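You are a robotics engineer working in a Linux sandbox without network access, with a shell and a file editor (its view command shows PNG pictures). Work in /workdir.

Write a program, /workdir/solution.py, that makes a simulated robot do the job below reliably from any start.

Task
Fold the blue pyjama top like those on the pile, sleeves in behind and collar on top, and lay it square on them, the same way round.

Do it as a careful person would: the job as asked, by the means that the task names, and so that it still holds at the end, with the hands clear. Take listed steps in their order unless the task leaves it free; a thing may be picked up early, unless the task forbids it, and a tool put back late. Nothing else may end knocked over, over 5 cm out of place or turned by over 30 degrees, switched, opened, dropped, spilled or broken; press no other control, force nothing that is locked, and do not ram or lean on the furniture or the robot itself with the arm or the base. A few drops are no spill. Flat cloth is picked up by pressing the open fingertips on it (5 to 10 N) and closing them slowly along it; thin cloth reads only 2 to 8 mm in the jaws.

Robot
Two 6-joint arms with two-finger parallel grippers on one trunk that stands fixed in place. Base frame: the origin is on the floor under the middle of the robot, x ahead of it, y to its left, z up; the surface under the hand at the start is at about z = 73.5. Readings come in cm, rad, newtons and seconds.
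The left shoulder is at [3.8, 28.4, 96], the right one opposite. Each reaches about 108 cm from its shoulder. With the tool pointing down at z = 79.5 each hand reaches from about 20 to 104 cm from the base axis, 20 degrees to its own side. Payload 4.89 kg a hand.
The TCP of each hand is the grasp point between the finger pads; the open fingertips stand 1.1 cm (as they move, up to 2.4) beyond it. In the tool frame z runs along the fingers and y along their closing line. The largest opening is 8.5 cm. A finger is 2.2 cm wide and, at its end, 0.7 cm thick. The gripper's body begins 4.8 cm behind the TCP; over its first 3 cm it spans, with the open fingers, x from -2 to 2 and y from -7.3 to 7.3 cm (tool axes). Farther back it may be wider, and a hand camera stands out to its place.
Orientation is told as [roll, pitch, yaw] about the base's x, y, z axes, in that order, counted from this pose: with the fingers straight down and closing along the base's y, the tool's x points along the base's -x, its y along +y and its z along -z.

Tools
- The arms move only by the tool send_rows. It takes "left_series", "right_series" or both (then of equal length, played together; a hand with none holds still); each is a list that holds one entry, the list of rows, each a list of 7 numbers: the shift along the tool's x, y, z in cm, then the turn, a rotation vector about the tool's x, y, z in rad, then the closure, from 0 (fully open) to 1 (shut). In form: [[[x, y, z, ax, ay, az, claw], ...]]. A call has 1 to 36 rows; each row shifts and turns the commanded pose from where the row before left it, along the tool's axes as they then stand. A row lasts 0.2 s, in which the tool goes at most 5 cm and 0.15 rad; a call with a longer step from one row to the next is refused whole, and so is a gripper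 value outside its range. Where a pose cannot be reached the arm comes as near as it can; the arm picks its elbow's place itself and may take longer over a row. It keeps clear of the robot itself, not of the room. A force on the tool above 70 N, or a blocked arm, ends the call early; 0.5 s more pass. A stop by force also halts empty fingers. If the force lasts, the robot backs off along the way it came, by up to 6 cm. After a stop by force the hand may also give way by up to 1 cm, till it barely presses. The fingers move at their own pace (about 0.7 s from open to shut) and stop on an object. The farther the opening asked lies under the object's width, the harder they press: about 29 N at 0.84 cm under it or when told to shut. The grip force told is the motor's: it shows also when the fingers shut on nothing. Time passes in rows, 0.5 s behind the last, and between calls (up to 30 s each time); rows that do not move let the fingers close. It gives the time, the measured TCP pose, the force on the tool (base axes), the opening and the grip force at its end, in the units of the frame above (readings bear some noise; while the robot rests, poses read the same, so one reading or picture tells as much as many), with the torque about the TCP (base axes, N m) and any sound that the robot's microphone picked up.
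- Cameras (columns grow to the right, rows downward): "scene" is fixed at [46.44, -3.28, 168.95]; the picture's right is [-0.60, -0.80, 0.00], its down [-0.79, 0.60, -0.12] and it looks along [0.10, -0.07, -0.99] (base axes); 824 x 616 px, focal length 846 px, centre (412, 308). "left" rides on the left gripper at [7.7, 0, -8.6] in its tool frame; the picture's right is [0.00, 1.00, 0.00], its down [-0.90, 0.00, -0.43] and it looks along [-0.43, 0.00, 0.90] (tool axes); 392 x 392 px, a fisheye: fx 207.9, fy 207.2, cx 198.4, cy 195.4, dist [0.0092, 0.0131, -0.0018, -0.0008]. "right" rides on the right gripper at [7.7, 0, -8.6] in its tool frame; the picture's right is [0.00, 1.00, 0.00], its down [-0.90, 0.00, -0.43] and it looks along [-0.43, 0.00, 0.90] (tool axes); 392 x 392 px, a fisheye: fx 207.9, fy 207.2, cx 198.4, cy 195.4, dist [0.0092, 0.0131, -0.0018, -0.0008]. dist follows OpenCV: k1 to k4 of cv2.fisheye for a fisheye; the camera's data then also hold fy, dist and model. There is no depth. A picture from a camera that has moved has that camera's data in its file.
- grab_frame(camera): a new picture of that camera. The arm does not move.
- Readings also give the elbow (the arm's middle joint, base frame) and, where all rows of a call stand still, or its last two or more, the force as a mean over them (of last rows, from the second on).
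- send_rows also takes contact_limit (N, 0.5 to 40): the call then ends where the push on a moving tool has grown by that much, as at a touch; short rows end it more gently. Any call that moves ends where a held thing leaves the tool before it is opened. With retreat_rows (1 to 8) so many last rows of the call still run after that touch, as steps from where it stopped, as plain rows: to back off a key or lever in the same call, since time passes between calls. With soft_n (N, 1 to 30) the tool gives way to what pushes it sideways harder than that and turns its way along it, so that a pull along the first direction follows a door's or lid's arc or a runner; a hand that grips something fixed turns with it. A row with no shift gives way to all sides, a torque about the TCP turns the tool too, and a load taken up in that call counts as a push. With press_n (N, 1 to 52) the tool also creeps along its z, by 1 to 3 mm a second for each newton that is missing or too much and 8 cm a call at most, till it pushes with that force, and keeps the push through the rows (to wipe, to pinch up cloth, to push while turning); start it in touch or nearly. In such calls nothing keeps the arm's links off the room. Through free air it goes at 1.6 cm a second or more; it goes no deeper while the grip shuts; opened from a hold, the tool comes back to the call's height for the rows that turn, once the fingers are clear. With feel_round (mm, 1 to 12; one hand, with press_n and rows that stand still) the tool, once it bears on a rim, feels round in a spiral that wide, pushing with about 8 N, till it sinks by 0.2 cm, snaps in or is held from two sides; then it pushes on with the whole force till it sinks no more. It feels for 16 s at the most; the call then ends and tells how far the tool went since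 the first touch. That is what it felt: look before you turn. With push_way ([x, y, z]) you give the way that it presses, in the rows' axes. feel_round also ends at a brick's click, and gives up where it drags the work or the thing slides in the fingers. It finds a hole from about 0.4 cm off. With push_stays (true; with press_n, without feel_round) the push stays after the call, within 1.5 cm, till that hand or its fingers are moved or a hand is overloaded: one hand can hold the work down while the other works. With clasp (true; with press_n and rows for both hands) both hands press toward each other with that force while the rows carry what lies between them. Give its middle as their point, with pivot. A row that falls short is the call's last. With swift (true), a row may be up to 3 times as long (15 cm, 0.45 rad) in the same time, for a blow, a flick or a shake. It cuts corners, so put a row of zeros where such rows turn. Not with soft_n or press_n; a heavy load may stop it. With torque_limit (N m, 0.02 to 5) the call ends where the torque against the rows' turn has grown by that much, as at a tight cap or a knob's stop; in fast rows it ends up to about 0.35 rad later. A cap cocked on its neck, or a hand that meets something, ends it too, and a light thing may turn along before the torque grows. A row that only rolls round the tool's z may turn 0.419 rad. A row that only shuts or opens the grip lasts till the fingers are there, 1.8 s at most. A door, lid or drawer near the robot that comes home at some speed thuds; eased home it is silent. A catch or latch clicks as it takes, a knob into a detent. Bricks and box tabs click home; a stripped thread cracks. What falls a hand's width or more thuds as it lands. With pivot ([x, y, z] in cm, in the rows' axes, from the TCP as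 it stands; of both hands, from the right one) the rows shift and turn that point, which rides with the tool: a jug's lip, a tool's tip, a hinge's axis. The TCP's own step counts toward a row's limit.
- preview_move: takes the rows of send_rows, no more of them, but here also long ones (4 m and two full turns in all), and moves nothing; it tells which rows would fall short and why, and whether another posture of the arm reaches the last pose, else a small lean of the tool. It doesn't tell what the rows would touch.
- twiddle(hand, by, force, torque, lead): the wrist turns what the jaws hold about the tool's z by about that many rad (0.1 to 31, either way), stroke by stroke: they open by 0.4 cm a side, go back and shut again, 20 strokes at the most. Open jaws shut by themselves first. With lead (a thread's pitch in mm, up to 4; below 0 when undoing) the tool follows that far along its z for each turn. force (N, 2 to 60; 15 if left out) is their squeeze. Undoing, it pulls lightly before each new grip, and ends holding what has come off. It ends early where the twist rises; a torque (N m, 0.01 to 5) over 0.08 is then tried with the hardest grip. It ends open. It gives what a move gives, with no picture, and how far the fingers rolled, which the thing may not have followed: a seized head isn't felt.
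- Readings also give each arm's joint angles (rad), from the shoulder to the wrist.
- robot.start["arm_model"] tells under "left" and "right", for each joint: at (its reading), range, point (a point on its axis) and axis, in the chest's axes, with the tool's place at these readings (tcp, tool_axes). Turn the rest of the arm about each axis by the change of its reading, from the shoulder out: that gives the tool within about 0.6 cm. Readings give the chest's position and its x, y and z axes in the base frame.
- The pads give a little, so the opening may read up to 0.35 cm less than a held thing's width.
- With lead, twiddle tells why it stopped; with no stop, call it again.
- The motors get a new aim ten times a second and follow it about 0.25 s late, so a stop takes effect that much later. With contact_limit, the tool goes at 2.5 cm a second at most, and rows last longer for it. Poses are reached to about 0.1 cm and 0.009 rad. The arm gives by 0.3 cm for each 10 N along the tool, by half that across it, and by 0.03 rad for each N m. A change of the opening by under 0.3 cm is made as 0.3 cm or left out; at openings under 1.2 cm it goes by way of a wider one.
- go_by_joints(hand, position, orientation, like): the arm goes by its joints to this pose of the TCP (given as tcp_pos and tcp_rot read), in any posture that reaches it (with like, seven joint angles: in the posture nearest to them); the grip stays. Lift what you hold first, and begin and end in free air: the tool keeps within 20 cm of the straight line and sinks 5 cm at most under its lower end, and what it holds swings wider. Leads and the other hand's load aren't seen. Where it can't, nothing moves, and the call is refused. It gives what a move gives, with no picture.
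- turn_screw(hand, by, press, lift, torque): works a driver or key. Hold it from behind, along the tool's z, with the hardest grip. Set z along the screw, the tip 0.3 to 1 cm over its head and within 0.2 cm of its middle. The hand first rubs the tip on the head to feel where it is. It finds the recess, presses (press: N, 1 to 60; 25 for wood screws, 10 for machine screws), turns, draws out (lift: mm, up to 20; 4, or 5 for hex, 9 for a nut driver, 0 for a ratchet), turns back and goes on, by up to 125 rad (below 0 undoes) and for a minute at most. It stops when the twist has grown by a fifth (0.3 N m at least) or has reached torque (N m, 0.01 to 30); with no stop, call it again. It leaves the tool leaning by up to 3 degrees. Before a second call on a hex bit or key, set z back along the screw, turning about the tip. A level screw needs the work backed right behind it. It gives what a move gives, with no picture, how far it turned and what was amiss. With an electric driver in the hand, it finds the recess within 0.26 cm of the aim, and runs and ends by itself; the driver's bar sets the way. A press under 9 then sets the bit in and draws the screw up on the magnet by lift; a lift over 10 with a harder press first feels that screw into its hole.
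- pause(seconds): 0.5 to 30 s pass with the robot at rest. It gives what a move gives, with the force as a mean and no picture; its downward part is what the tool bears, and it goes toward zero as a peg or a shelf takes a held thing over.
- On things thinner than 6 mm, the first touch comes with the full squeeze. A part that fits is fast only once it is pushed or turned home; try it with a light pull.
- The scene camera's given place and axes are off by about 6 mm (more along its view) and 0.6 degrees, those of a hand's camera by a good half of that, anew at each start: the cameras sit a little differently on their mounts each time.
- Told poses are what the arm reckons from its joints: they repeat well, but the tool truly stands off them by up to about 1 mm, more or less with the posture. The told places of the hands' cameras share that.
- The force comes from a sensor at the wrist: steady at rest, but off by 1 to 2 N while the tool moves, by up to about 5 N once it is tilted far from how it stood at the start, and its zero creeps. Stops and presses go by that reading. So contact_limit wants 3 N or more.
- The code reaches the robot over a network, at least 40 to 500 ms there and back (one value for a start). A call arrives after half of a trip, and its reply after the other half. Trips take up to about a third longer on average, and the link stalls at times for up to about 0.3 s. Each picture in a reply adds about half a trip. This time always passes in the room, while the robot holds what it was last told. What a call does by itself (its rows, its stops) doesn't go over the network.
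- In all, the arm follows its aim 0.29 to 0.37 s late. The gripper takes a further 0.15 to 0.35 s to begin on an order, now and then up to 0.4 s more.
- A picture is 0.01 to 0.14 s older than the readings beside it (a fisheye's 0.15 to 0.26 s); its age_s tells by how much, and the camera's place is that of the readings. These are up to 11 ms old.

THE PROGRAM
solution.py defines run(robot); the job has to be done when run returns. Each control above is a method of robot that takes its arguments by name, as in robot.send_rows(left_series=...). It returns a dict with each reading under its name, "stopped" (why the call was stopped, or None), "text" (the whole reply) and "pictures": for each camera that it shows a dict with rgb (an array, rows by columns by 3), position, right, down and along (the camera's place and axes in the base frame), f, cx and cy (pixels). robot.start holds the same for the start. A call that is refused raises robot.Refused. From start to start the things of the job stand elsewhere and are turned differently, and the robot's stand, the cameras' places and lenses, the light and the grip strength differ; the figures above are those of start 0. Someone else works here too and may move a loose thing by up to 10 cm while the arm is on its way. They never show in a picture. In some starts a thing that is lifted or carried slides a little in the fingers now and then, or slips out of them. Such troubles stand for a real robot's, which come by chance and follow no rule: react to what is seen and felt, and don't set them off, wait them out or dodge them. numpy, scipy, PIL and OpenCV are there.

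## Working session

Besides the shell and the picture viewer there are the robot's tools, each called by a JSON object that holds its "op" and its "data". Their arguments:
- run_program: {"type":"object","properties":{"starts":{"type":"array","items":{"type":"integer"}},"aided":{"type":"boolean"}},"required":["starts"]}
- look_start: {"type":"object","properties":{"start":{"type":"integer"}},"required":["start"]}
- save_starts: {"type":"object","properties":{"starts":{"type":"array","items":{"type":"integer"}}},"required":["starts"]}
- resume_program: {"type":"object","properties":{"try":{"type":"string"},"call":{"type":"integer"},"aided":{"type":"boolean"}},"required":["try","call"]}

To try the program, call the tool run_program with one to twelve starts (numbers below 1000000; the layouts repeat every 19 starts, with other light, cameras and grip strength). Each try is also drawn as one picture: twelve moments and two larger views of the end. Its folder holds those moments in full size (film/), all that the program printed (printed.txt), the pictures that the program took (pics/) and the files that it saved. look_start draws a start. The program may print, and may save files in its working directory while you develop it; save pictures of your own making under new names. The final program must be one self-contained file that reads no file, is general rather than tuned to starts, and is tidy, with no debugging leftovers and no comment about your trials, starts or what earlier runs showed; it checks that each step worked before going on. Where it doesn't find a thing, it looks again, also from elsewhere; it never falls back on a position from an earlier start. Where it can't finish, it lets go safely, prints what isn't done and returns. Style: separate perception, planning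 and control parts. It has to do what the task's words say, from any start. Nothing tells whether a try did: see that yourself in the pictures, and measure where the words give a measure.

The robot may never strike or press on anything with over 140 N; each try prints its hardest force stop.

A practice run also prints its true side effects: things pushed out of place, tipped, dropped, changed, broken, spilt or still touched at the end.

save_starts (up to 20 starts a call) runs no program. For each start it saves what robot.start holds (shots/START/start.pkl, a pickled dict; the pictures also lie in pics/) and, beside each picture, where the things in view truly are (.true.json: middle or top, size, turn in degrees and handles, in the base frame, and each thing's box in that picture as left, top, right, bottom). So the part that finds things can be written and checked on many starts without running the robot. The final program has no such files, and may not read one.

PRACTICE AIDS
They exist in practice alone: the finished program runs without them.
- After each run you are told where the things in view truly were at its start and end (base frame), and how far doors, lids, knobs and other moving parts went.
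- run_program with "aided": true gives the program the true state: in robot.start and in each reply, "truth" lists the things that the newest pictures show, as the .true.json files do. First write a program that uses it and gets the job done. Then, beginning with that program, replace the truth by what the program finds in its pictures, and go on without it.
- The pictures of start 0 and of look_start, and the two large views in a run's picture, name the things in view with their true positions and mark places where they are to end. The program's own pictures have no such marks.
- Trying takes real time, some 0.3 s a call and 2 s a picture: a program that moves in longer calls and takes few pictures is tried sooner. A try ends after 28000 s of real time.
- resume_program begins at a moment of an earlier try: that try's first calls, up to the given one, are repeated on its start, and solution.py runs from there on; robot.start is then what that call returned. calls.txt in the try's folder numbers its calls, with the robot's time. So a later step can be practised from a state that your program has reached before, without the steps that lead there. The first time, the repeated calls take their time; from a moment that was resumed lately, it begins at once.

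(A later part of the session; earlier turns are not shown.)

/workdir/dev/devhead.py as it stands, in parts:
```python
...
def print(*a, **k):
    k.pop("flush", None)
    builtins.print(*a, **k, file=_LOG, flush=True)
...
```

View /workdir/v/b.jpg

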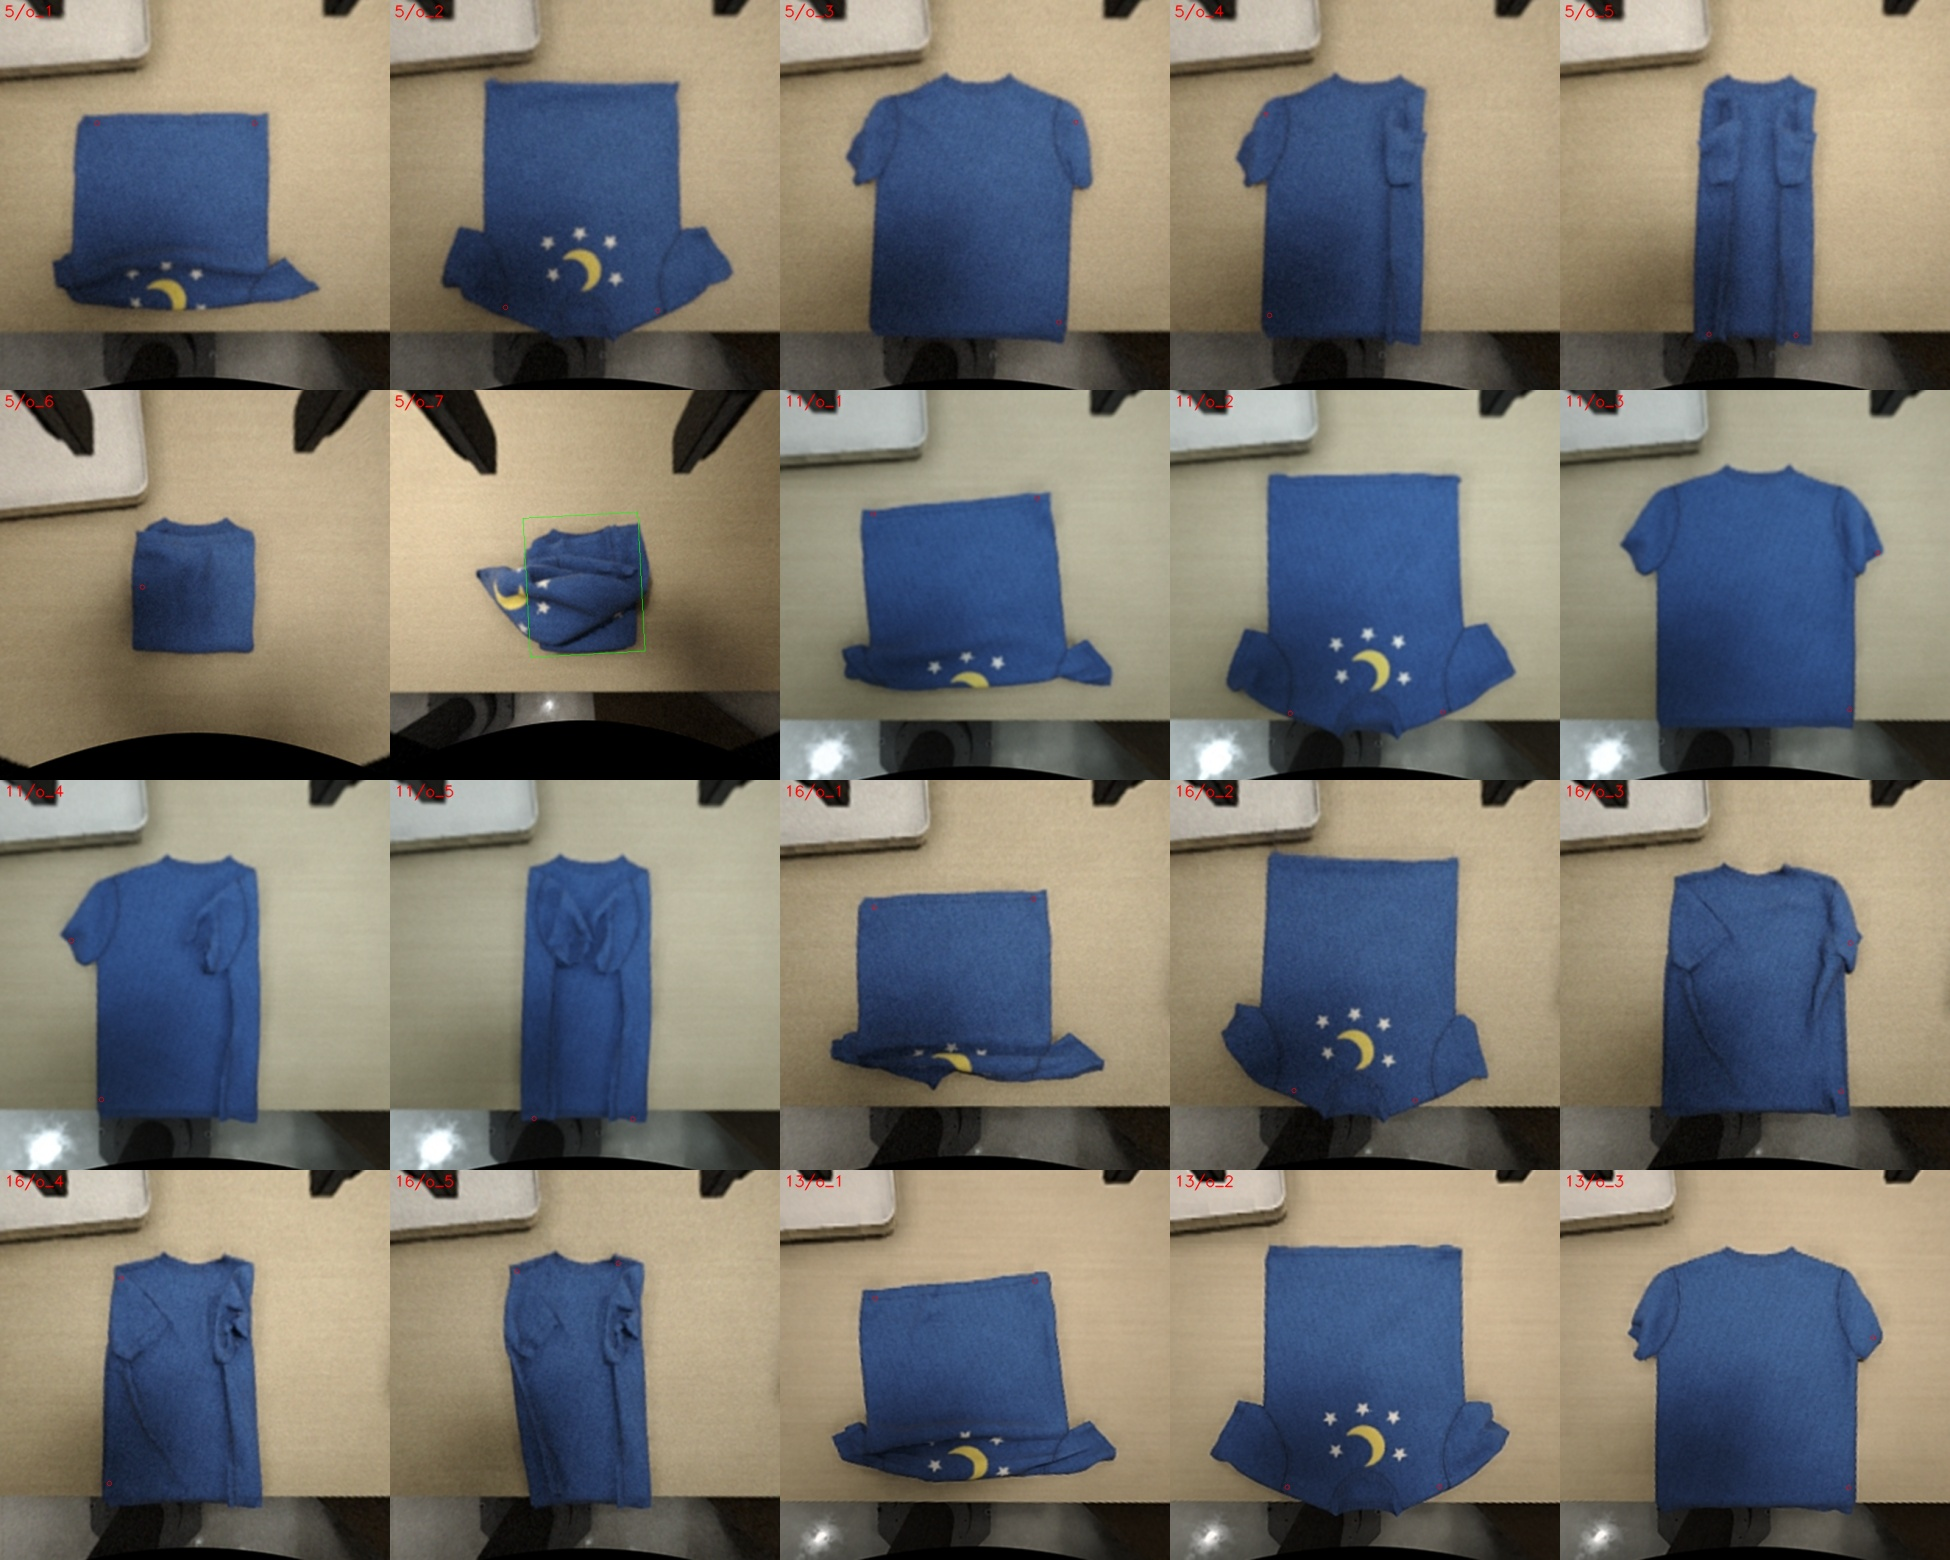

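View /workdir/v/a.jpg

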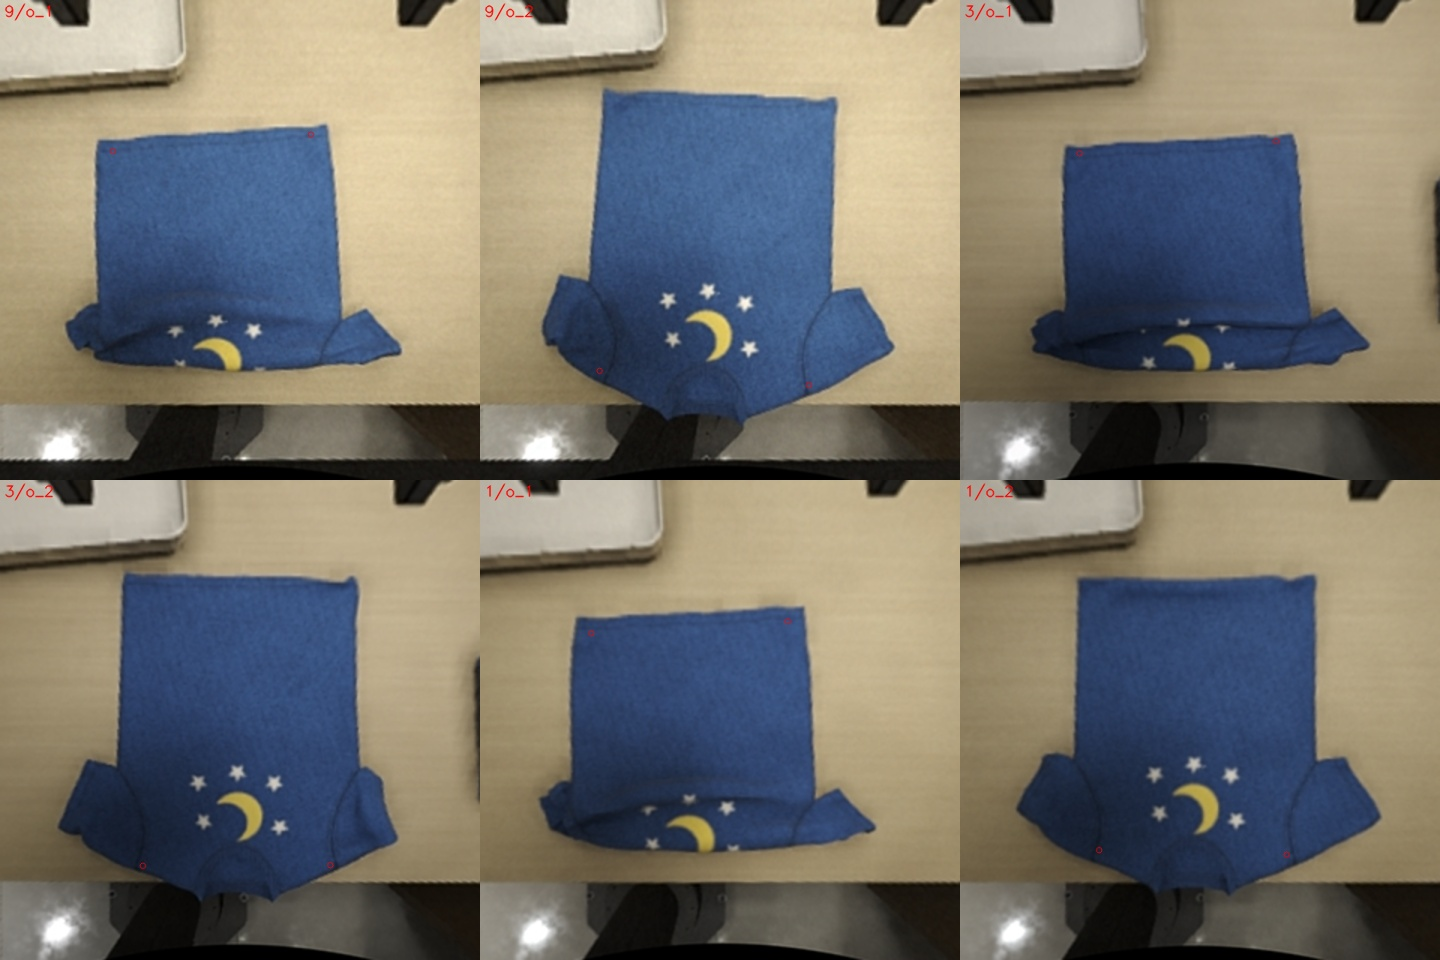

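View /workdir/runs/009_start2/film.png

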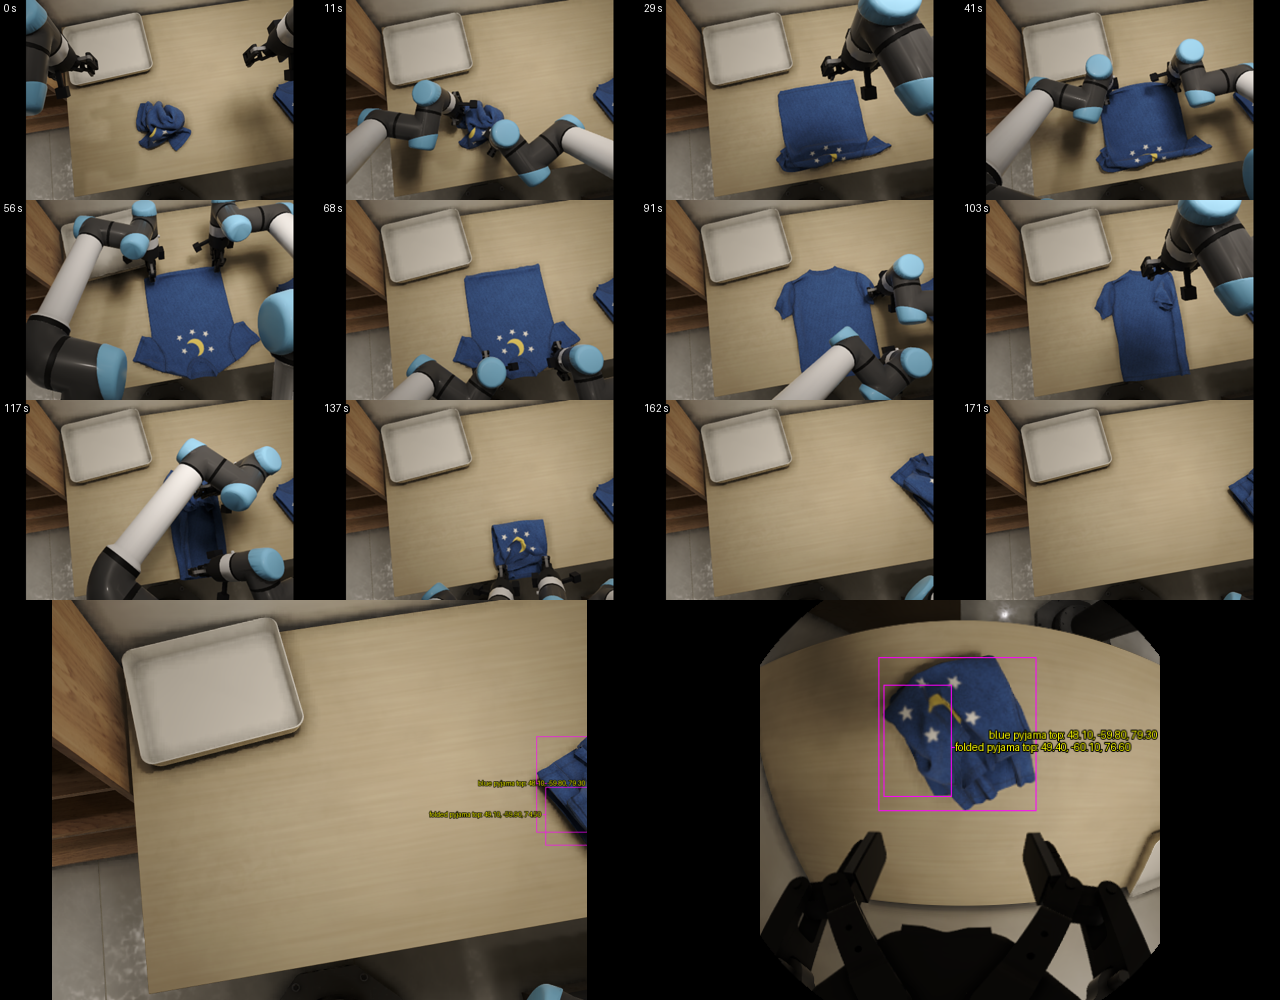

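```bash
cd /workdir; for s in 2 5 11; do echo == $s; grep "VIEW" runs/009_start$s/log.txt | cut -c1-330; done; echo; grep -v VIEW runs/009_start5/log.txt | tail -42 | cut -c1-230
```

```text
== 2
VIEW 1 area 1023 [{'own_corners': [[64.3, -26.3, 73.7], [63.3, 3.5, 74.4], [38.2, 6.1, 74.6], [36.1, -33.3, 73.6]], 'neck': [37.3, -11.5, 73.7], 'top_z': 78.1, 'lies_open': 0.7, 'corners': [[35.6, -34.7, 74.0], [64.4, -26.4, 74.8], [64.1, 3.8, 73.7], [34.1, 6.7, 76.1]]}]
VIEW 2 area 1426 [{'own_corners': [[70.6, -30.3, 73.7], [69.6, 0.0, 74.6], [37.2, 9.2, 74.4], [37.1, -38.1, 74.4]], 'neck': [27.9, -14.3, 73.7], 'top_z': 75.5, 'lies_open': 0.97, 'corners': [[37.7, -39.1, 74.1], [70.6, -30.3, 73.7], [70.5, 0.3, 74.0], [37.9, 10.2, 74.3]]}]
VIEW 3 area 1344 [{'own_corners': [[27.1, -29.7, 74.0], [28.5, -2.0, 73.7], [59.0, 3.8, 73.6], [57.4, -35.3, 73.6]], 'neck': [70.4, -15.0, 73.7], 'top_z': 76.7, 'lies_open': 0.92, 'corners': [[65.1, -31.8, 74.4], [66.2, 1.7, 74.7], [28.8, 0.0, 73.7], [27.1, -29.7, 74.0]]}]
VIEW 4 area 1130 [{'own_corners': [[27.2, -21.6, 74.9], [28.4, -2.0, 73.7], [59.0, 3.8, 73.6], [57.7, -17.9, 74.8]], 'neck': [70.3, -15.2, 73.7], 'top_z': 76.6, 'lies_open': 0.77, 'corners': [[68.7, -25.2, 74.1], [66.1, 1.7, 74.7], [28.7, 0.0, 73.7], [27.2, -24.9, 73.5]]}]
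VIEW 5 area 816 [{'own_corners': [[26.8, -21.7, 74.8], [28.6, -8.7, 75.2], [58.6, -14.3, 74.8], [57.6, -18.6, 74.7]], 'neck': [70.0, -15.6, 73.7], 'top_z': 77.4, 'lies_open': 0.56, 'corners': [[26.7, -24.9, 73.3], [68.3, -25.6, 74.1], [71.1, -10.2, 74.5], [28.3, -6.1, 73.7]]}]
VIEW 6 area 402 [{'own_corners': [[26.8, -21.5, 74.9], [28.5, -9.5, 75.0], [44.6, -11.5, 76.5], [40.3, -20.3, 75.0]], 'neck': [32.9, -13.5, 75.6], 'top_z': 78.4, 'lies_open': 0.28, 'corners': [[47.6, -26.4, 75.4], [48.4, -6.5, 75.8], [28.1, -6.3, 73.6], [26.8, -25.0, 73.4]]}]
VIEW 7 area 390 [{'own_corners': [[58.2, -49.3, 78.9], [61.4, -57.3, 79.1], [45.6, -67.1, 80.4], [45.9, -56.4, 79.7]], 'neck': [54.8, -55.7, 80.4], 'top_z': 83.0, 'lies_open': 0.28, 'corners': [[45.4, -71.8, 78.5], [63.4, -59.1, 78.0], [57.1, -46.4, 77.2], [36.7, -55.2, 78.9]]}]
== 5
VIEW 1 area 999 [{'own_corners': [[69.3, -26.8, 73.7], [68.5, 3.1, 74.3], [44.2, 5.6, 74.3], [41.0, -33.1, 73.6]], 'neck': [45.0, -11.0, 73.7], 'top_z': 77.5, 'lies_open': 0.7, 'corners': [[40.5, -34.7, 74.1], [69.3, -26.8, 73.7], [69.1, 3.7, 73.7], [41.5, 7.4, 75.1]]}]
VIEW 2 area 1388 [{'own_corners': [[73.8, -30.3, 73.7], [74.5, 0.1, 74.7], [41.1, 7.9, 74.2], [42.2, -38.0, 74.0]], 'neck': [33.2, -14.4, 73.7], 'top_z': 75.9, 'lies_open': 0.94, 'corners': [[74.2, -30.3, 74.5], [74.7, 1.2, 74.9], [41.5, 8.7, 73.7], [42.2, -38.0, 74.0]]}]
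VIEW 3 area 1368 [{'own_corners': [[31.9, -29.5, 72.9], [34.2, 1.3, 73.9], [63.5, 3.1, 73.6], [62.4, -30.3, 73.6]], 'neck': [74.9, -15.3, 73.7], 'top_z': 76.1, 'lies_open': 0.94, 'corners': [[69.8, -32.0, 74.3], [70.9, 1.5, 74.5], [34.4, 2.4, 73.9], [31.9, -29.5, 72.9]]}]
VIEW 4 area 1091 [{'own_corners': [[32.1, -19.1, 75.4], [33.9, 0.9, 73.9], [63.5, 3.1, 73.6], [66.1, -23.4, 75.0]], 'neck': [74.9, -15.3, 73.7], 'top_z': 76.9, 'lies_open': 0.76, 'corners': [[31.7, -23.7, 74.3], [72.9, -24.8, 75.1], [70.8, 1.5, 74.6], [32.9, 0.9, 73.6]]}]
VIEW 5 area 781 [{'own_corners': [[32.0, -19.2, 75.3], [33.4, -9.1, 75.0], [64.5, -7.5, 75.9], [66.1, -23.4, 75.0]], 'neck': [74.9, -15.4, 73.7], 'top_z': 77.2, 'lies_open': 0.55, 'corners': [[72.9, -24.8, 75.1], [74.6, -7.8, 74.7], [32.6, -4.8, 73.6], [31.7, -23.9, 74.3]]}]
VIEW 6 area 398 [{'own_corners': [[73.5, -20.3, 74.2], [73.3, -10.0, 75.3], [65.5, -7.2, 75.5], [66.7, -23.1, 74.8]], 'neck': [75.1, -15.3, 73.7], 'top_z': 77.5, 'lies_open': 0.28, 'corners': [[53.7, -24.0, 75.5], [73.2, -24.9, 74.7], [73.3, -6.1, 76.1], [54.2, -5.3, 75.1]]}]
VIEW 7 area 379 [{'own_corners': [[59.7, -52.0, 73.9], [63.0, -66.2, 78.3], [56.0, -69.0, 79.9], [51.3, -50.3, 73.8]], 'neck': [57.1, -47.1, 74.3], 'top_z': 83.8, 'lies_open': 0.28, 'corners': [[51.5, -71.2, 80.5], [63.7, -71.0, 78.7], [57.0, -41.6, 74.0], [44.6, -52.4, 78.3]]}]
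== 11
VIEW 1 area 1006 [{'own_corners': [[70.7, -27.8, 74.3], [68.2, 2.7, 74.7], [43.9, 3.2, 74.4], [40.1, -36.7, 73.6]], 'neck': [49.4, -14.3, 73.7], 'top_z': 77.0, 'lies_open': 0.7, 'corners': [[39.7, -37.8, 74.5], [71.0, -27.6, 75.3], [68.2, 2.7, 74.7], [41.3, 5.6, 74.5]]}]
VIEW 2 area 1428 [{'own_corners': [[73.4, -31.5, 73.7], [73.9, 0.0, 74.8], [38.8, 6.2, 74.2], [41.2, -39.4, 74.7]], 'neck': [31.6, -16.0, 72.2], 'top_z': 76.3, 'lies_open': 0.98, 'corners': [[41.9, -40.2, 74.2], [73.4, -31.5, 73.7], [73.9, 0.0, 74.8], [39.3, 7.2, 73.7]]}]
VIEW 3 area 1406 [{'own_corners': [[32.2, -32.0, 73.2], [32.7, 0.2, 72.8], [63.2, 3.5, 73.6], [62.6, -36.1, 73.6]], 'neck': [74.9, -15.9, 73.7], 'top_z': 76.6, 'lies_open': 0.95, 'corners': [[32.2, -32.0, 73.2], [71.1, -31.7, 74.4], [70.8, 1.1, 74.3], [32.7, 0.2, 72.8]]}]
VIEW 4 area 1141 [{'own_corners': [[32.3, -20.7, 74.4], [32.6, 0.2, 72.9], [63.2, 3.5, 73.6], [62.4, -15.5, 75.7]], 'neck': [74.9, -16.0, 73.7], 'top_z': 76.8, 'lies_open': 0.77, 'corners': [[31.8, -25.8, 73.8], [74.0, -25.1, 73.8], [70.8, 1.1, 74.4], [32.6, 0.2, 72.9]]}]
VIEW 5 area 869 [{'own_corners': [[32.3, -20.6, 74.4], [32.8, -9.5, 74.8], [62.6, -13.9, 74.4], [62.0, -17.0, 75.3]], 'neck': [74.9, -16.5, 73.7], 'top_z': 76.5, 'lies_open': 0.6, 'corners': [[31.7, -25.7, 73.7], [73.9, -25.5, 73.8], [74.0, -6.5, 74.0], [32.5, -5.3, 73.4]]}]

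  mv t=49.4 w=464 n=4  | l [75.08 -1.71 85.1  -1.57  0.25 -0.  ] g2.61 F[0.4, -0.8, 0.6] | r [ 76.45 -28.29  85.43  -1.58   0.5   -0.  ] g2.64 F[-0.4, -0.5, -1.7] 
  mv t=53.8 w=468 n=17  | l [ 37.97  39.99 113.56   0.     0.     0.  ] g8.53 F[-0.3, -0.6, -0.1] | r [ 59.04 -15.03 113.58   0.01   0.     0.  ] g8.53 F[-0.2, 0.0, 0.2] 
BODY [ 74.   -14.51] [-1. -0.] 31.401362483420755 [[ 36.6 -12.5]
 [ 37.1  12.5]] [41.81 24.24]
PLAN cost 0.39 cpu 1.4
  mv t=59.9 w=479 n=15  | l [37.32 -2.05 76.48 -1.57  0.   -0.  ] g3.16 F[0.2, -0.2, 0.0] | r [ 36.82 -27.09  76.59  -1.57   0.01   0.  ] g3.16 F[-0.1, -0.1, 0.7] 
  mv t=62.7 w=504 n=2 {'press_n': 7.0} | l [37.38 -2.09 76.21 -1.57  0.   -0.  ] g0.23 F[-1.3, 1.3, 8.0] | r [ 36.81 -27.03  76.24  -1.57   0.    -0.  ] g0.2 F[-0.7, 0.5, 6.0] 
  mv t=69.3 w=554 n=28  | l [72.11 -2.27 76.63 -1.56  0.25 -0.01] g0.23 F[0.2, -0.6, 2.4] | r [ 72.64 -27.79  76.8   -1.55   0.5   -0.  ] g0.17 F[-0.4, -0.4, -1.0] 
  mv t=71.3 w=566 n=1  | l [72.1  -2.29 76.64 -1.56  0.25 -0.01] g2.64 F[0.7, -0.5, 1.7] | r [ 72.67 -27.81  76.76  -1.55   0.5    0.  ] g2.55 F[-0.9, -0.4, -1.1] 
  mv t=73.1 w=573 n=4  | l [73.05 -2.32 85.47 -1.56  0.25 -0.01] g2.64 F[-0.2, -0.3, 0.5] | r [ 74.56 -27.76  85.51  -1.55   0.5    0.  ] g2.55 F[-0.1, -0.6, -1.3] 
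  mv t=77.5 w=577 n=17  | l [ 37.94  39.95 113.48   0.01  -0.     0.  ] g8.47 F[0.1, -0.2, 0.0] | r [ 59.03 -15.12 113.5   -0.     0.    -0.  ] g8.47 F[0.0, 0.1, 0.2] 
BODY [ 32.55 -13.99] [ 1.   -0.04] 31.654346914575733 42.88812427755228
PLAN cost 0.13 cpu 0.5
  mv t=83.5 w=587 n=19  | l [ 34.68 -28.72  76.32  -0.04   0.    -0.  ] g3.25 F[-0.3, -0.9, 0.4] | r [ 67.84 -31.66  76.5   -0.04  -0.    -0.  ] g3.19 F[-0.4, 0.4, 0.7] 
  mv t=85.8 w=606 n=3 {'press_n': 7.0} | l [ 34.82 -27.14  76.16  -0.04   0.    -0.  ] g0.35 F[-0.8, -1.7, 2.7] | r [ 67.88 -30.05  76.29  -0.04  -0.01  -0.  ] g0.35 F[0.1, -0.2, 0.9] 
  mv t=88.2 w=639 n=7  | l [ 35.31 -18.99  76.87  -0.04  -0.     0.5 ] g0.32 F[1.3, 0.4, 0.6] | r [ 68.25 -18.69  76.88  -0.04   0.01   0.5 ] g0.35 F[-0.4, -0.7, 0.6] 
  mv t=89.7 w=655 n=1  | l [ 35.31 -19.    76.79  -0.04  -0.     0.5 ] g2.64 F[1.0, 0.3, 0.3] | r [ 68.23 -18.75  76.88  -0.04   0.01   0.5 ] g2.55 F[-0.5, -0.5, 0.7] 
  mv t=91.5 w=663 n=4  | l [ 35.37 -17.1   85.55  -0.04  -0.     0.5 ] g2.64 F[1.1, 0.2, -1.1] | r [ 68.31 -16.81  85.5   -0.04   0.01   0.5 ] g2.55 F[-0.4, 0.0, -0.5] 
  mv t=95.9 w=668 n=17  | l [ 37.95  40.14 113.38   0.    -0.    -0.  ] g8.53 F[-0.8, -0.8, 0.1] | r [ 58.91 -14.9  113.42  -0.    -0.     0.01] g8.53 F[-0.4, 0.5, 0.1] 
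PLAN cost 0.13 cpu 0.8
  mv t=100.9 w=675 n=13  | l [35.97  0.4  76.6  -0.04  0.01 -0.  ] g3.19 F[-0.1, 0.2, 0.1] | r [69.01  1.2  76.64 -0.03 -0.    0.  ] g3.19 F[0.3, 0.5, 0.6] 
  mv t=103.5 w=689 n=3 {'press_n': 7.0} | l [35.94 -1.23 76.29 -0.04  0.01 -0.  ] g0.32 F[0.4, 0.3, 0.5] | r [68.96 -0.46 76.09 -0.03 -0.   -0.  ] g0.41 F[0.6, 0.8, 6.5] 
  mv t=105.9 w=707 n=7  | l [35.71 -9.03 76.92 -0.05 -0.01 -0.49] g0.32 F[-0.7, -0.6, 1.2] | r [ 68.48 -12.25  76.72  -0.05   0.    -0.49] g0.35 F[-0.3, 1.1, 1.2] 
  mv t=107.7 w=717 n=1  | l [35.74 -9.02 76.91 -0.04 -0.01 -0.49] g2.61 F[-0.8, -0.8, 0.8] | r [ 68.48 -12.25  76.73  -0.05   0.    -0.5 ] g2.55 F[-0.4, 0.6, 1.0] 
  mv t=109.5 w=724 n=4  | l [ 35.69 -10.96  85.51  -0.05  -0.01  -0.49] g2.61 F[-1.2, -0.9, 0.9] | r [ 68.5  -14.17  85.45  -0.05   0.    -0.5 ] g2.55 F[-0.1, 0.2, 0.2] 
  mv t=113.6 w=728 n=16  | l [ 37.94  39.83 113.75  -0.     0.    -0.01] g8.47 F[0.2, -0.9, 0.1] | r [ 59.06 -14.99 113.54   0.01  -0.    -0.  ] g8.53 F[0.1, 0.5, 0.1] 
STRIP [ 32.33 -14.74] [ 1.   -0.02] 18.61970146441875 42.78310101845702
PLAN cost 0.31 cpu 1.2
  mv t=119.5 w=737 n=15  | l [33.19 -7.81 77.   -1.58 -0.    0.  ] g3.25 F[-0.1, -0.1, 1.0] | r [ 32.57 -21.79  76.81   1.55   0.     0.  ] g3.19 F[-0.5, 0.3, 0.8] 
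  mv t=121.7 w=749 n=3 {'press_n': 7.0} | l [34.82 -7.83 76.75 -1.58 -0.    0.  ] g0.2 F[-0.6, -0.6, 1.9] | r [ 34.19 -21.82  76.63   1.55  -0.     0.  ] g0.23 F[-0.7, 0.3, 0.8] 
  mv t=126.1 w=775 n=17  | l [73.03 -8.47 77.76 -1.6   0.26  0.  ] g0.2 F[-0.2, -0.1, 1.0] | r [ 73.24 -22.48  77.67   1.55   0.51  -0.  ] g0.23 F[-0.5, -0.7, -0.9] 
  mv t=128.1 w=787 n=1  | l [73.03 -8.46 77.74 -1.6   0.26  0.  ] g2.61 F[-0.3, 0.0, 1.0] | r [ 73.24 -22.49  77.66   1.55   0.5    0.  ] g2.61 F[-0.3, -0.3, -0.8] 
  mv t=129.9 w=796 n=4  | l [74.05 -8.49 85.52 -1.6   0.26  0.  ] g2.61 F[0.0, -1.1, 0.5] | r [ 75.15 -22.52  85.55   1.55   0.5    0.  ] g2.61 F[-0.3, -1.0, -1.8] 
  mv t=134.6 w=800 n=18  | l [ 37.72  39.8  113.45   0.    -0.    -0.01] g8.53 F[0.2, -0.3, -0.7] | r [ 67.63 -15.4  103.5    0.     0.     0.  ] g8.53 F[0.2, 0.2, 0.1] 
  mv t=138.1 w=804 n=9  | l [ 37.72  39.8  113.43   0.    -0.    -0.01] g8.53 F[0.1, -0.2, -0.5] | r [ 37.98 -39.97 113.47  -0.    -0.01  -0.  ] g8.53 F[0.3, 0.3, -0.1] 
PLAN cost 0.10 cpu 0.1
  mv t=142.3 w=811 n=13  | l [ 37.99  40.06 113.57   0.    -0.     0.  ] g8.53 F[-0.5, -0.9, 0.1] | r [63.8  -6.93 77.24 -0.01  0.    0.  ] g4.99 F[0.0, 0.2, 1.4] 
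  mv t=144.4 w=828 n=2 {'press_n': 7.0} | r [63.84 -6.96 77.08 -0.02  0.01  0.  ] g0.52 F[-1.3, -1.1, 6.8] 
  mv t=150.4 w=873 n=25  | r [ 53.61 -71.19  81.07   0.06   0.03  -0.6 ] g0.49 F[0.3, 0.9, 0.7] 
  mv t=152.2 w=885 n=1  | r [ 53.61 -71.19  81.05   0.06   0.03  -0.6 ] g3.48 F[0.1, 0.6, 0.4] 
  mv t=153.8 w=895 n=3  | r [ 53.71 -73.46  85.54   0.06   0.03  -0.6 ] g3.48 F[0.0, 0.0, -0.2] 
  mv t=156.5 w=898 n=9  | l [ 38.03  39.98 113.52   0.     0.01   0.  ] g8.53 F[-0.7, -0.4, 0.9] | r [ 56.25 -62.01 103.51  -0.     0.    -0.  ] g8.53 F[0.0, 0.5, -0.1] 
```

```bash
cd /workdir; python3 - <<'E'
import cv2,numpy as np
fs=['5/o_3','5/o_5','11/o_3','11/o_5','2/o_6','2/o_7']
ims=[]
for f in fs:
    a=cv2.imread('runs/009_start%s.png'%f)
    a=a[80:560,80:560] 
    a=np.clip((a/255.0)**0.8*300,0,255).astype(np.uint8)
    ims.append(cv2.resize(a,(600,600),interpolation=cv2.INTER_CUBIC))
cv2.imwrite('v/a.jpg',np.vstack([np.hstack(ims[:3]),np.hstack(ims[3:])]))
E
```

```text
(no output)
```

View /workdir/v/a.jpg

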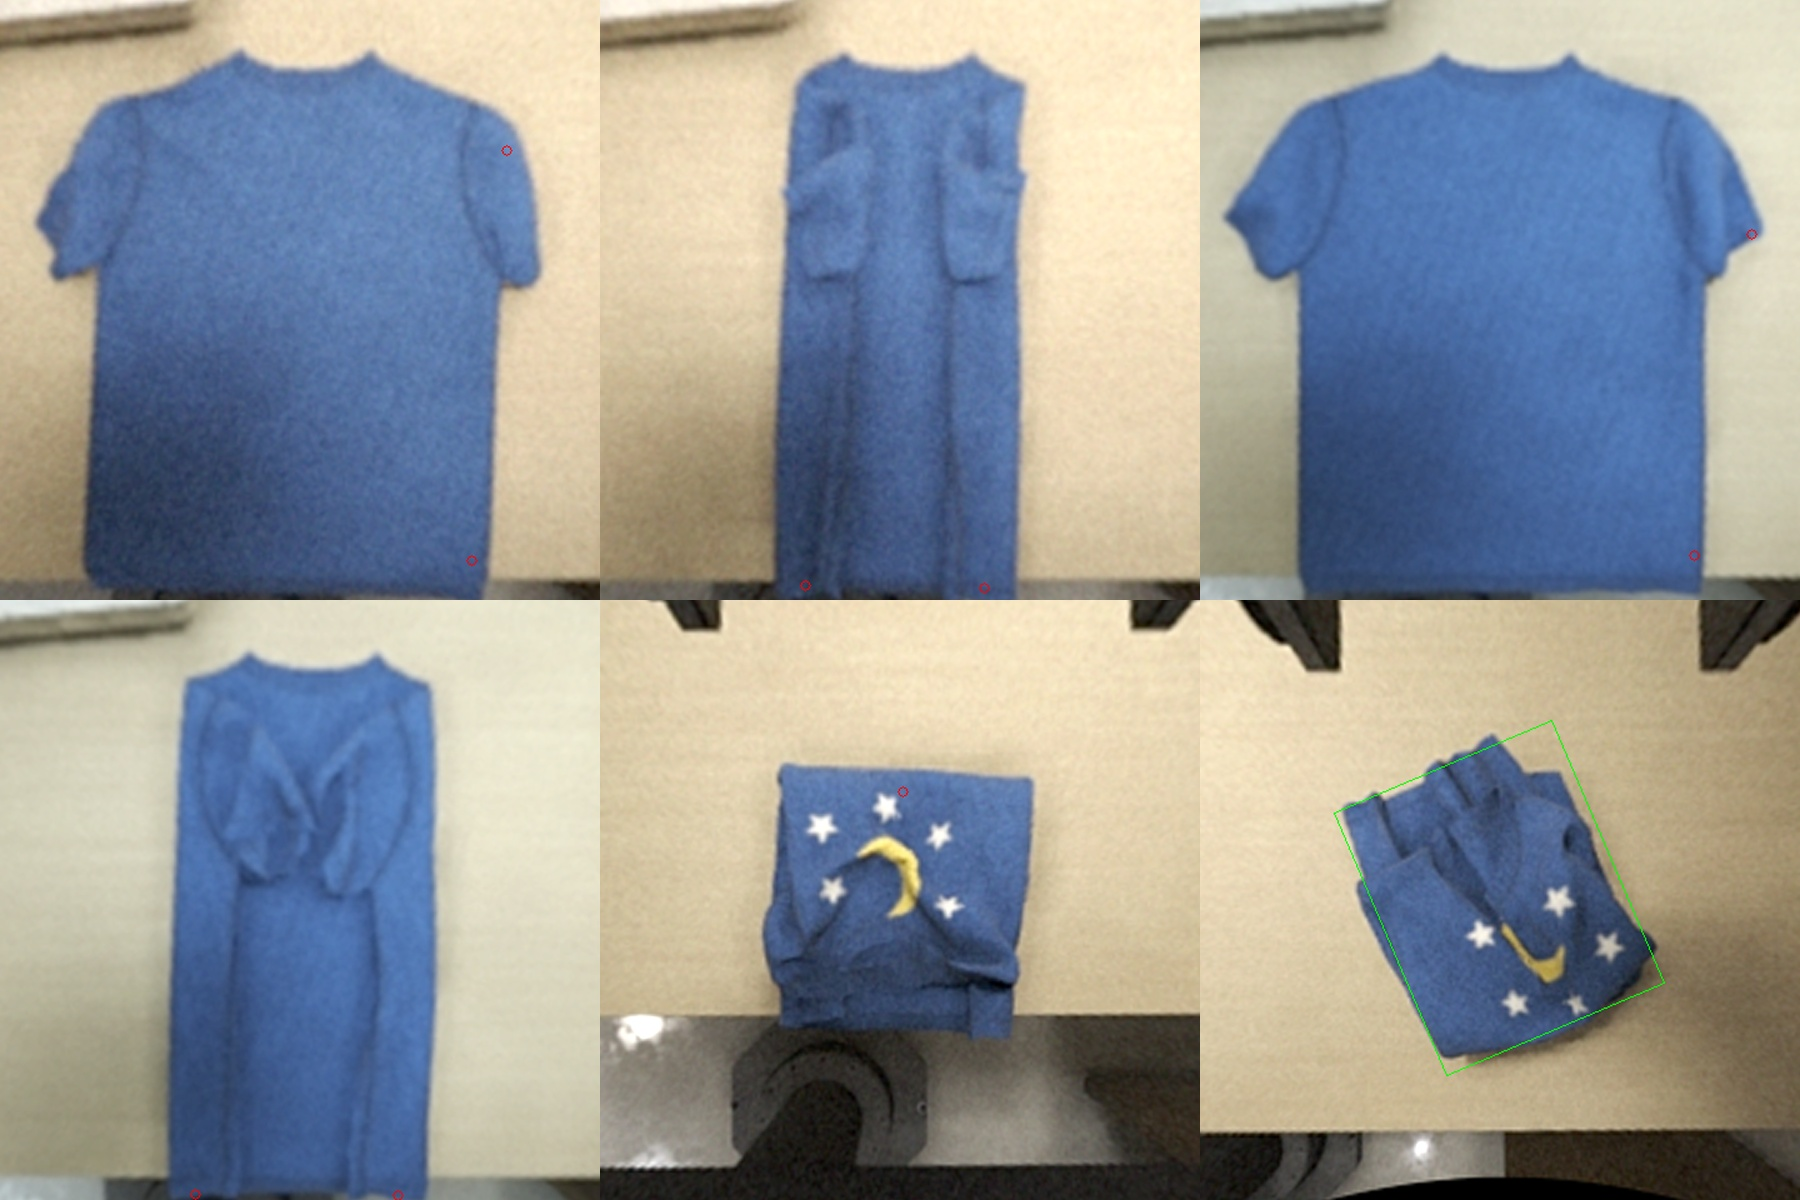

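```bash
cd /workdir; ls shots | tr '\n' ' '; python3 - <<'E'
import json,glob,re,numpy as np
for s in range(19):
    got={}
    for f in glob.glob(f'shots/{s}/pics/*.true.json')+glob.glob(f'shots/{s+19}/pics/*.true.json')+glob.glob(f'shots/{s+38}/pics/*.true.json'):
        d=json.load(open(f))
        d=d if isinstance(d,list) else d.get('things',d)
        for t in d:
            m=t.get('middle')
            if t['name']=='folded pyjama top' and m[2]>76: got['pile']=(m[0],m[1],t.get('turn',t.get('yaw_deg',t.get('yaw'))))
            if t['name']=='laundry tub': got['tub']=m[:2]
            if t['name']=='blue pyjama top': got['heap']=m[:2]
    o=''
    if 'pile' in got and got['pile'][2] is not None:
        x,y,a=got['pile']; a=np.radians(a+90); u=np.array([np.cos(a),np.sin(a)]); v=np.array([-u[1],u[0]])
        c=np.array([x,y])-10*u+7*v; c2=np.array([x,y])+10*u+7*v
        o='nearleft %.0f farleft %.0f'%(np.hypot(*(c-[6,42])),np.hypot(*(c2-[6,42])))
    print(s,got,o)
E
cat shots/0/pics/000_scene.true.json | head -c 1500
```

```text
0 1 10 11 12 13 14 15 16 17 18 2 3 4 5 6 7 8 9 {"time_s": 0.0, "things": [{"name": "blue pyjama top", "centre": [66.6, -9.2, 77.0], "corners": [[70.4, -17.4, 73.7], [75.8, -2.0, 74.6], [60.0, 0.1, 73.6], [57.0, -15.4, 74.0]], "top_z": 85.2, "own_corners": [[67.8, -13.7, 73.8], [67.9, -9.5, 73.6], [73.1, -3.6, 73.6], [56.7, -12.7, 73.6]], "lies_open": 0.21, "neck": [64.4, -4.1, 74.1], "box": [248, 164, 448, 338]}, {"name": "folded pyjama top", "centre": [72.1, -53.6, 76.6], "size": [18.9, 22.9, 2.1], "yaw": -80.0, "tilt": 0, "foot_top_z": [75.6, 77.7], "box": [578, 0, 723, 79]}, {"name": "folded pyjama top", "centre": [72.0, -52.6, 74.5], "size": [18.9, 22.9, 2.1], "yaw": -82.0, "tilt": 0, "foot_top_z": [73.3, 75.7], "box": [526, 0, 728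, 93]}, {"name": "grey paperback book", "centre": [93.0, 47.0, 105.5], "size": [12.9, 19.8, 1.0], "yaw": -84.0, "tilt": 0, "foot_top_z": [105.0, 106.0]}, {"name": "front half of the grey paperback book", "centre": [93.0, 47.0, 106.4], "handles": [[93.7, 40.7, 106.4]], "moves": "turns", "axis": [-0.99, -0.1, 0.0], "pivot": [92.3, 53.4, 106.0], "now": -0.0, "shut_open": [0.0, 180.0]}, {"name": "cover of the grey paperback book", "centre": [93.0, 47.0, 106.9], "handles": [[93.7, 40.7, 107.0]], "moves": "turns", "axis": [-0.99, -0.1, 0.0], "pivot": [92.3, 53.4, 107.0], "now": -0.0, "shut_open": [0.0, 180.0]}]}Traceback (most recent call last):
  File "<stdin>", line 11, in <module>
TypeError: 'NoneType' object is not subscriptable
```

```bash
cd /workdir; python3 - <<'E'
import json,glob,re,numpy as np
for s in range(19):
    got={}
    for f in glob.glob(f'shots/{s}/pics/*.true.json'):
        for t in json.load(open(f))['things']:
            m=t.get('centre')
            if t['name']=='folded pyjama top' and (m[2]>76 or 'pile' not in got): got['pile']=(m[0],m[1],t['yaw']+90)
            if t['name']=='laundry tub': got['tub']=m[:2]; sz=t['size']
            if t['name']=='blue pyjama top': got['heap']=m[:2]
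            if t['name']=='grey paperback book': got['book']=m[:2]
    o=''
    if 'pile' in got:
        x,y,a=got['pile']; a=np.radians(a); u=np.array([np.cos(a),np.sin(a)]); v=np.array([-u[1],u[0]])
        c=np.array([x,y])-10*u+7*v; c2=np.array([x,y])+10*u+7*v
        o='nearleft %.0f farleft %.0f'%(np.hypot(*(c-[6,42])),np.hypot(*(c2-[6,42])))
    print(s,got,o)
print(sz)
E
```

```text
0 {'heap': [66.6, -9.2], 'pile': (72.1, -53.6, 10.0), 'book': [93.0, 47.0]} nearleft 106 farleft 115
1 {'heap': [52.8, -21.9], 'pile': (45.9, -68.9, -9.0), 'tub': [83.7, 4.0], 'book': [83.0, 37.0]} nearleft 107 farleft 117
2 {'heap': [49.9, -2.9], 'book': [83.0, 47.0], 'tub': [83.7, 14.0], 'pile': (49.4, -60.1, 23.0)} nearleft 104 farleft 104
3 {'heap': [51.9, -14.5], 'pile': (50.8, -61.0, 2.0)} nearleft 102 farleft 110
4 {'heap': [45.9, -20.6], 'pile': (46.7, -79.8, 30.0)} nearleft 124 farleft 120
5 {'heap': [54.9, -13.7], 'pile': (53.1, -62.0, 3.0), 'book': [88.0, 42.0]} nearleft 104 farleft 112
6 {'heap': [39.0, -4.5], 'tub': [73.7, 14.0], 'book': [73.0, 47.0], 'pile': (39.9, -67.0, 2.0)} nearleft 105 farleft 111
7 {'heap': [56.4, -27.3], 'pile': (53.9, -78.8, 6.0), 'book': [83.0, 27.0], 'tub': [83.7, -6.0]} nearleft 121 farleft 126
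8 {'heap': [57.6, -18.6], 'book': [88.0, 32.0]} 
9 {'heap': [48.9, -7.7], 'pile': (56.1, -63.2, -18.0), 'tub': [78.7, 9.0], 'book': [78.0, 42.0]} nearleft 105 farleft 119
10 {'heap': [39.3, -14.1], 'tub': [73.7, 14.0], 'pile': (41.4, -53.8, -27.0), 'book': [73.0, 47.0]} nearleft 90 farleft 105
11 {'heap': [53.5, -12.6], 'pile': (63.2, -69.3, 1.0), 'tub': [88.7, 9.0]} nearleft 115 farleft 124
12 {'heap': [62.2, -2.1], 'pile': (56.6, -54.4, 16.0), 'tub': [93.7, 14.0]} nearleft 100 farleft 105
13 {'heap': [51.6, -5.0], 'book': [83.0, 47.0]} 
14 {'heap': [39.5, -2.9], 'pile': (41.6, -55.1, 21.0), 'tub': [73.7, 14.0], 'book': [73.0, 47.0]} nearleft 97 farleft 97
15 {'heap': [64.7, -24.5], 'pile': (65.5, -72.1, -15.0), 'book': [93.0, 27.0]} nearleft 117 farleft 131
16 {'heap': [54.1, -12.5], 'pile': (53.2, -64.1, -14.0), 'tub': [83.7, 4.0], 'book': [83.0, 37.0]} nearleft 105 farleft 117
17 {'heap': [65.8, -14.7], 'pile': (55.1, -51.1, -2.0)} nearleft 94 farleft 105
18 {'heap': [60.8, -43.0], 'book': [93.0, 17.0]} 
[33.0, 26.0, 4.5]
```

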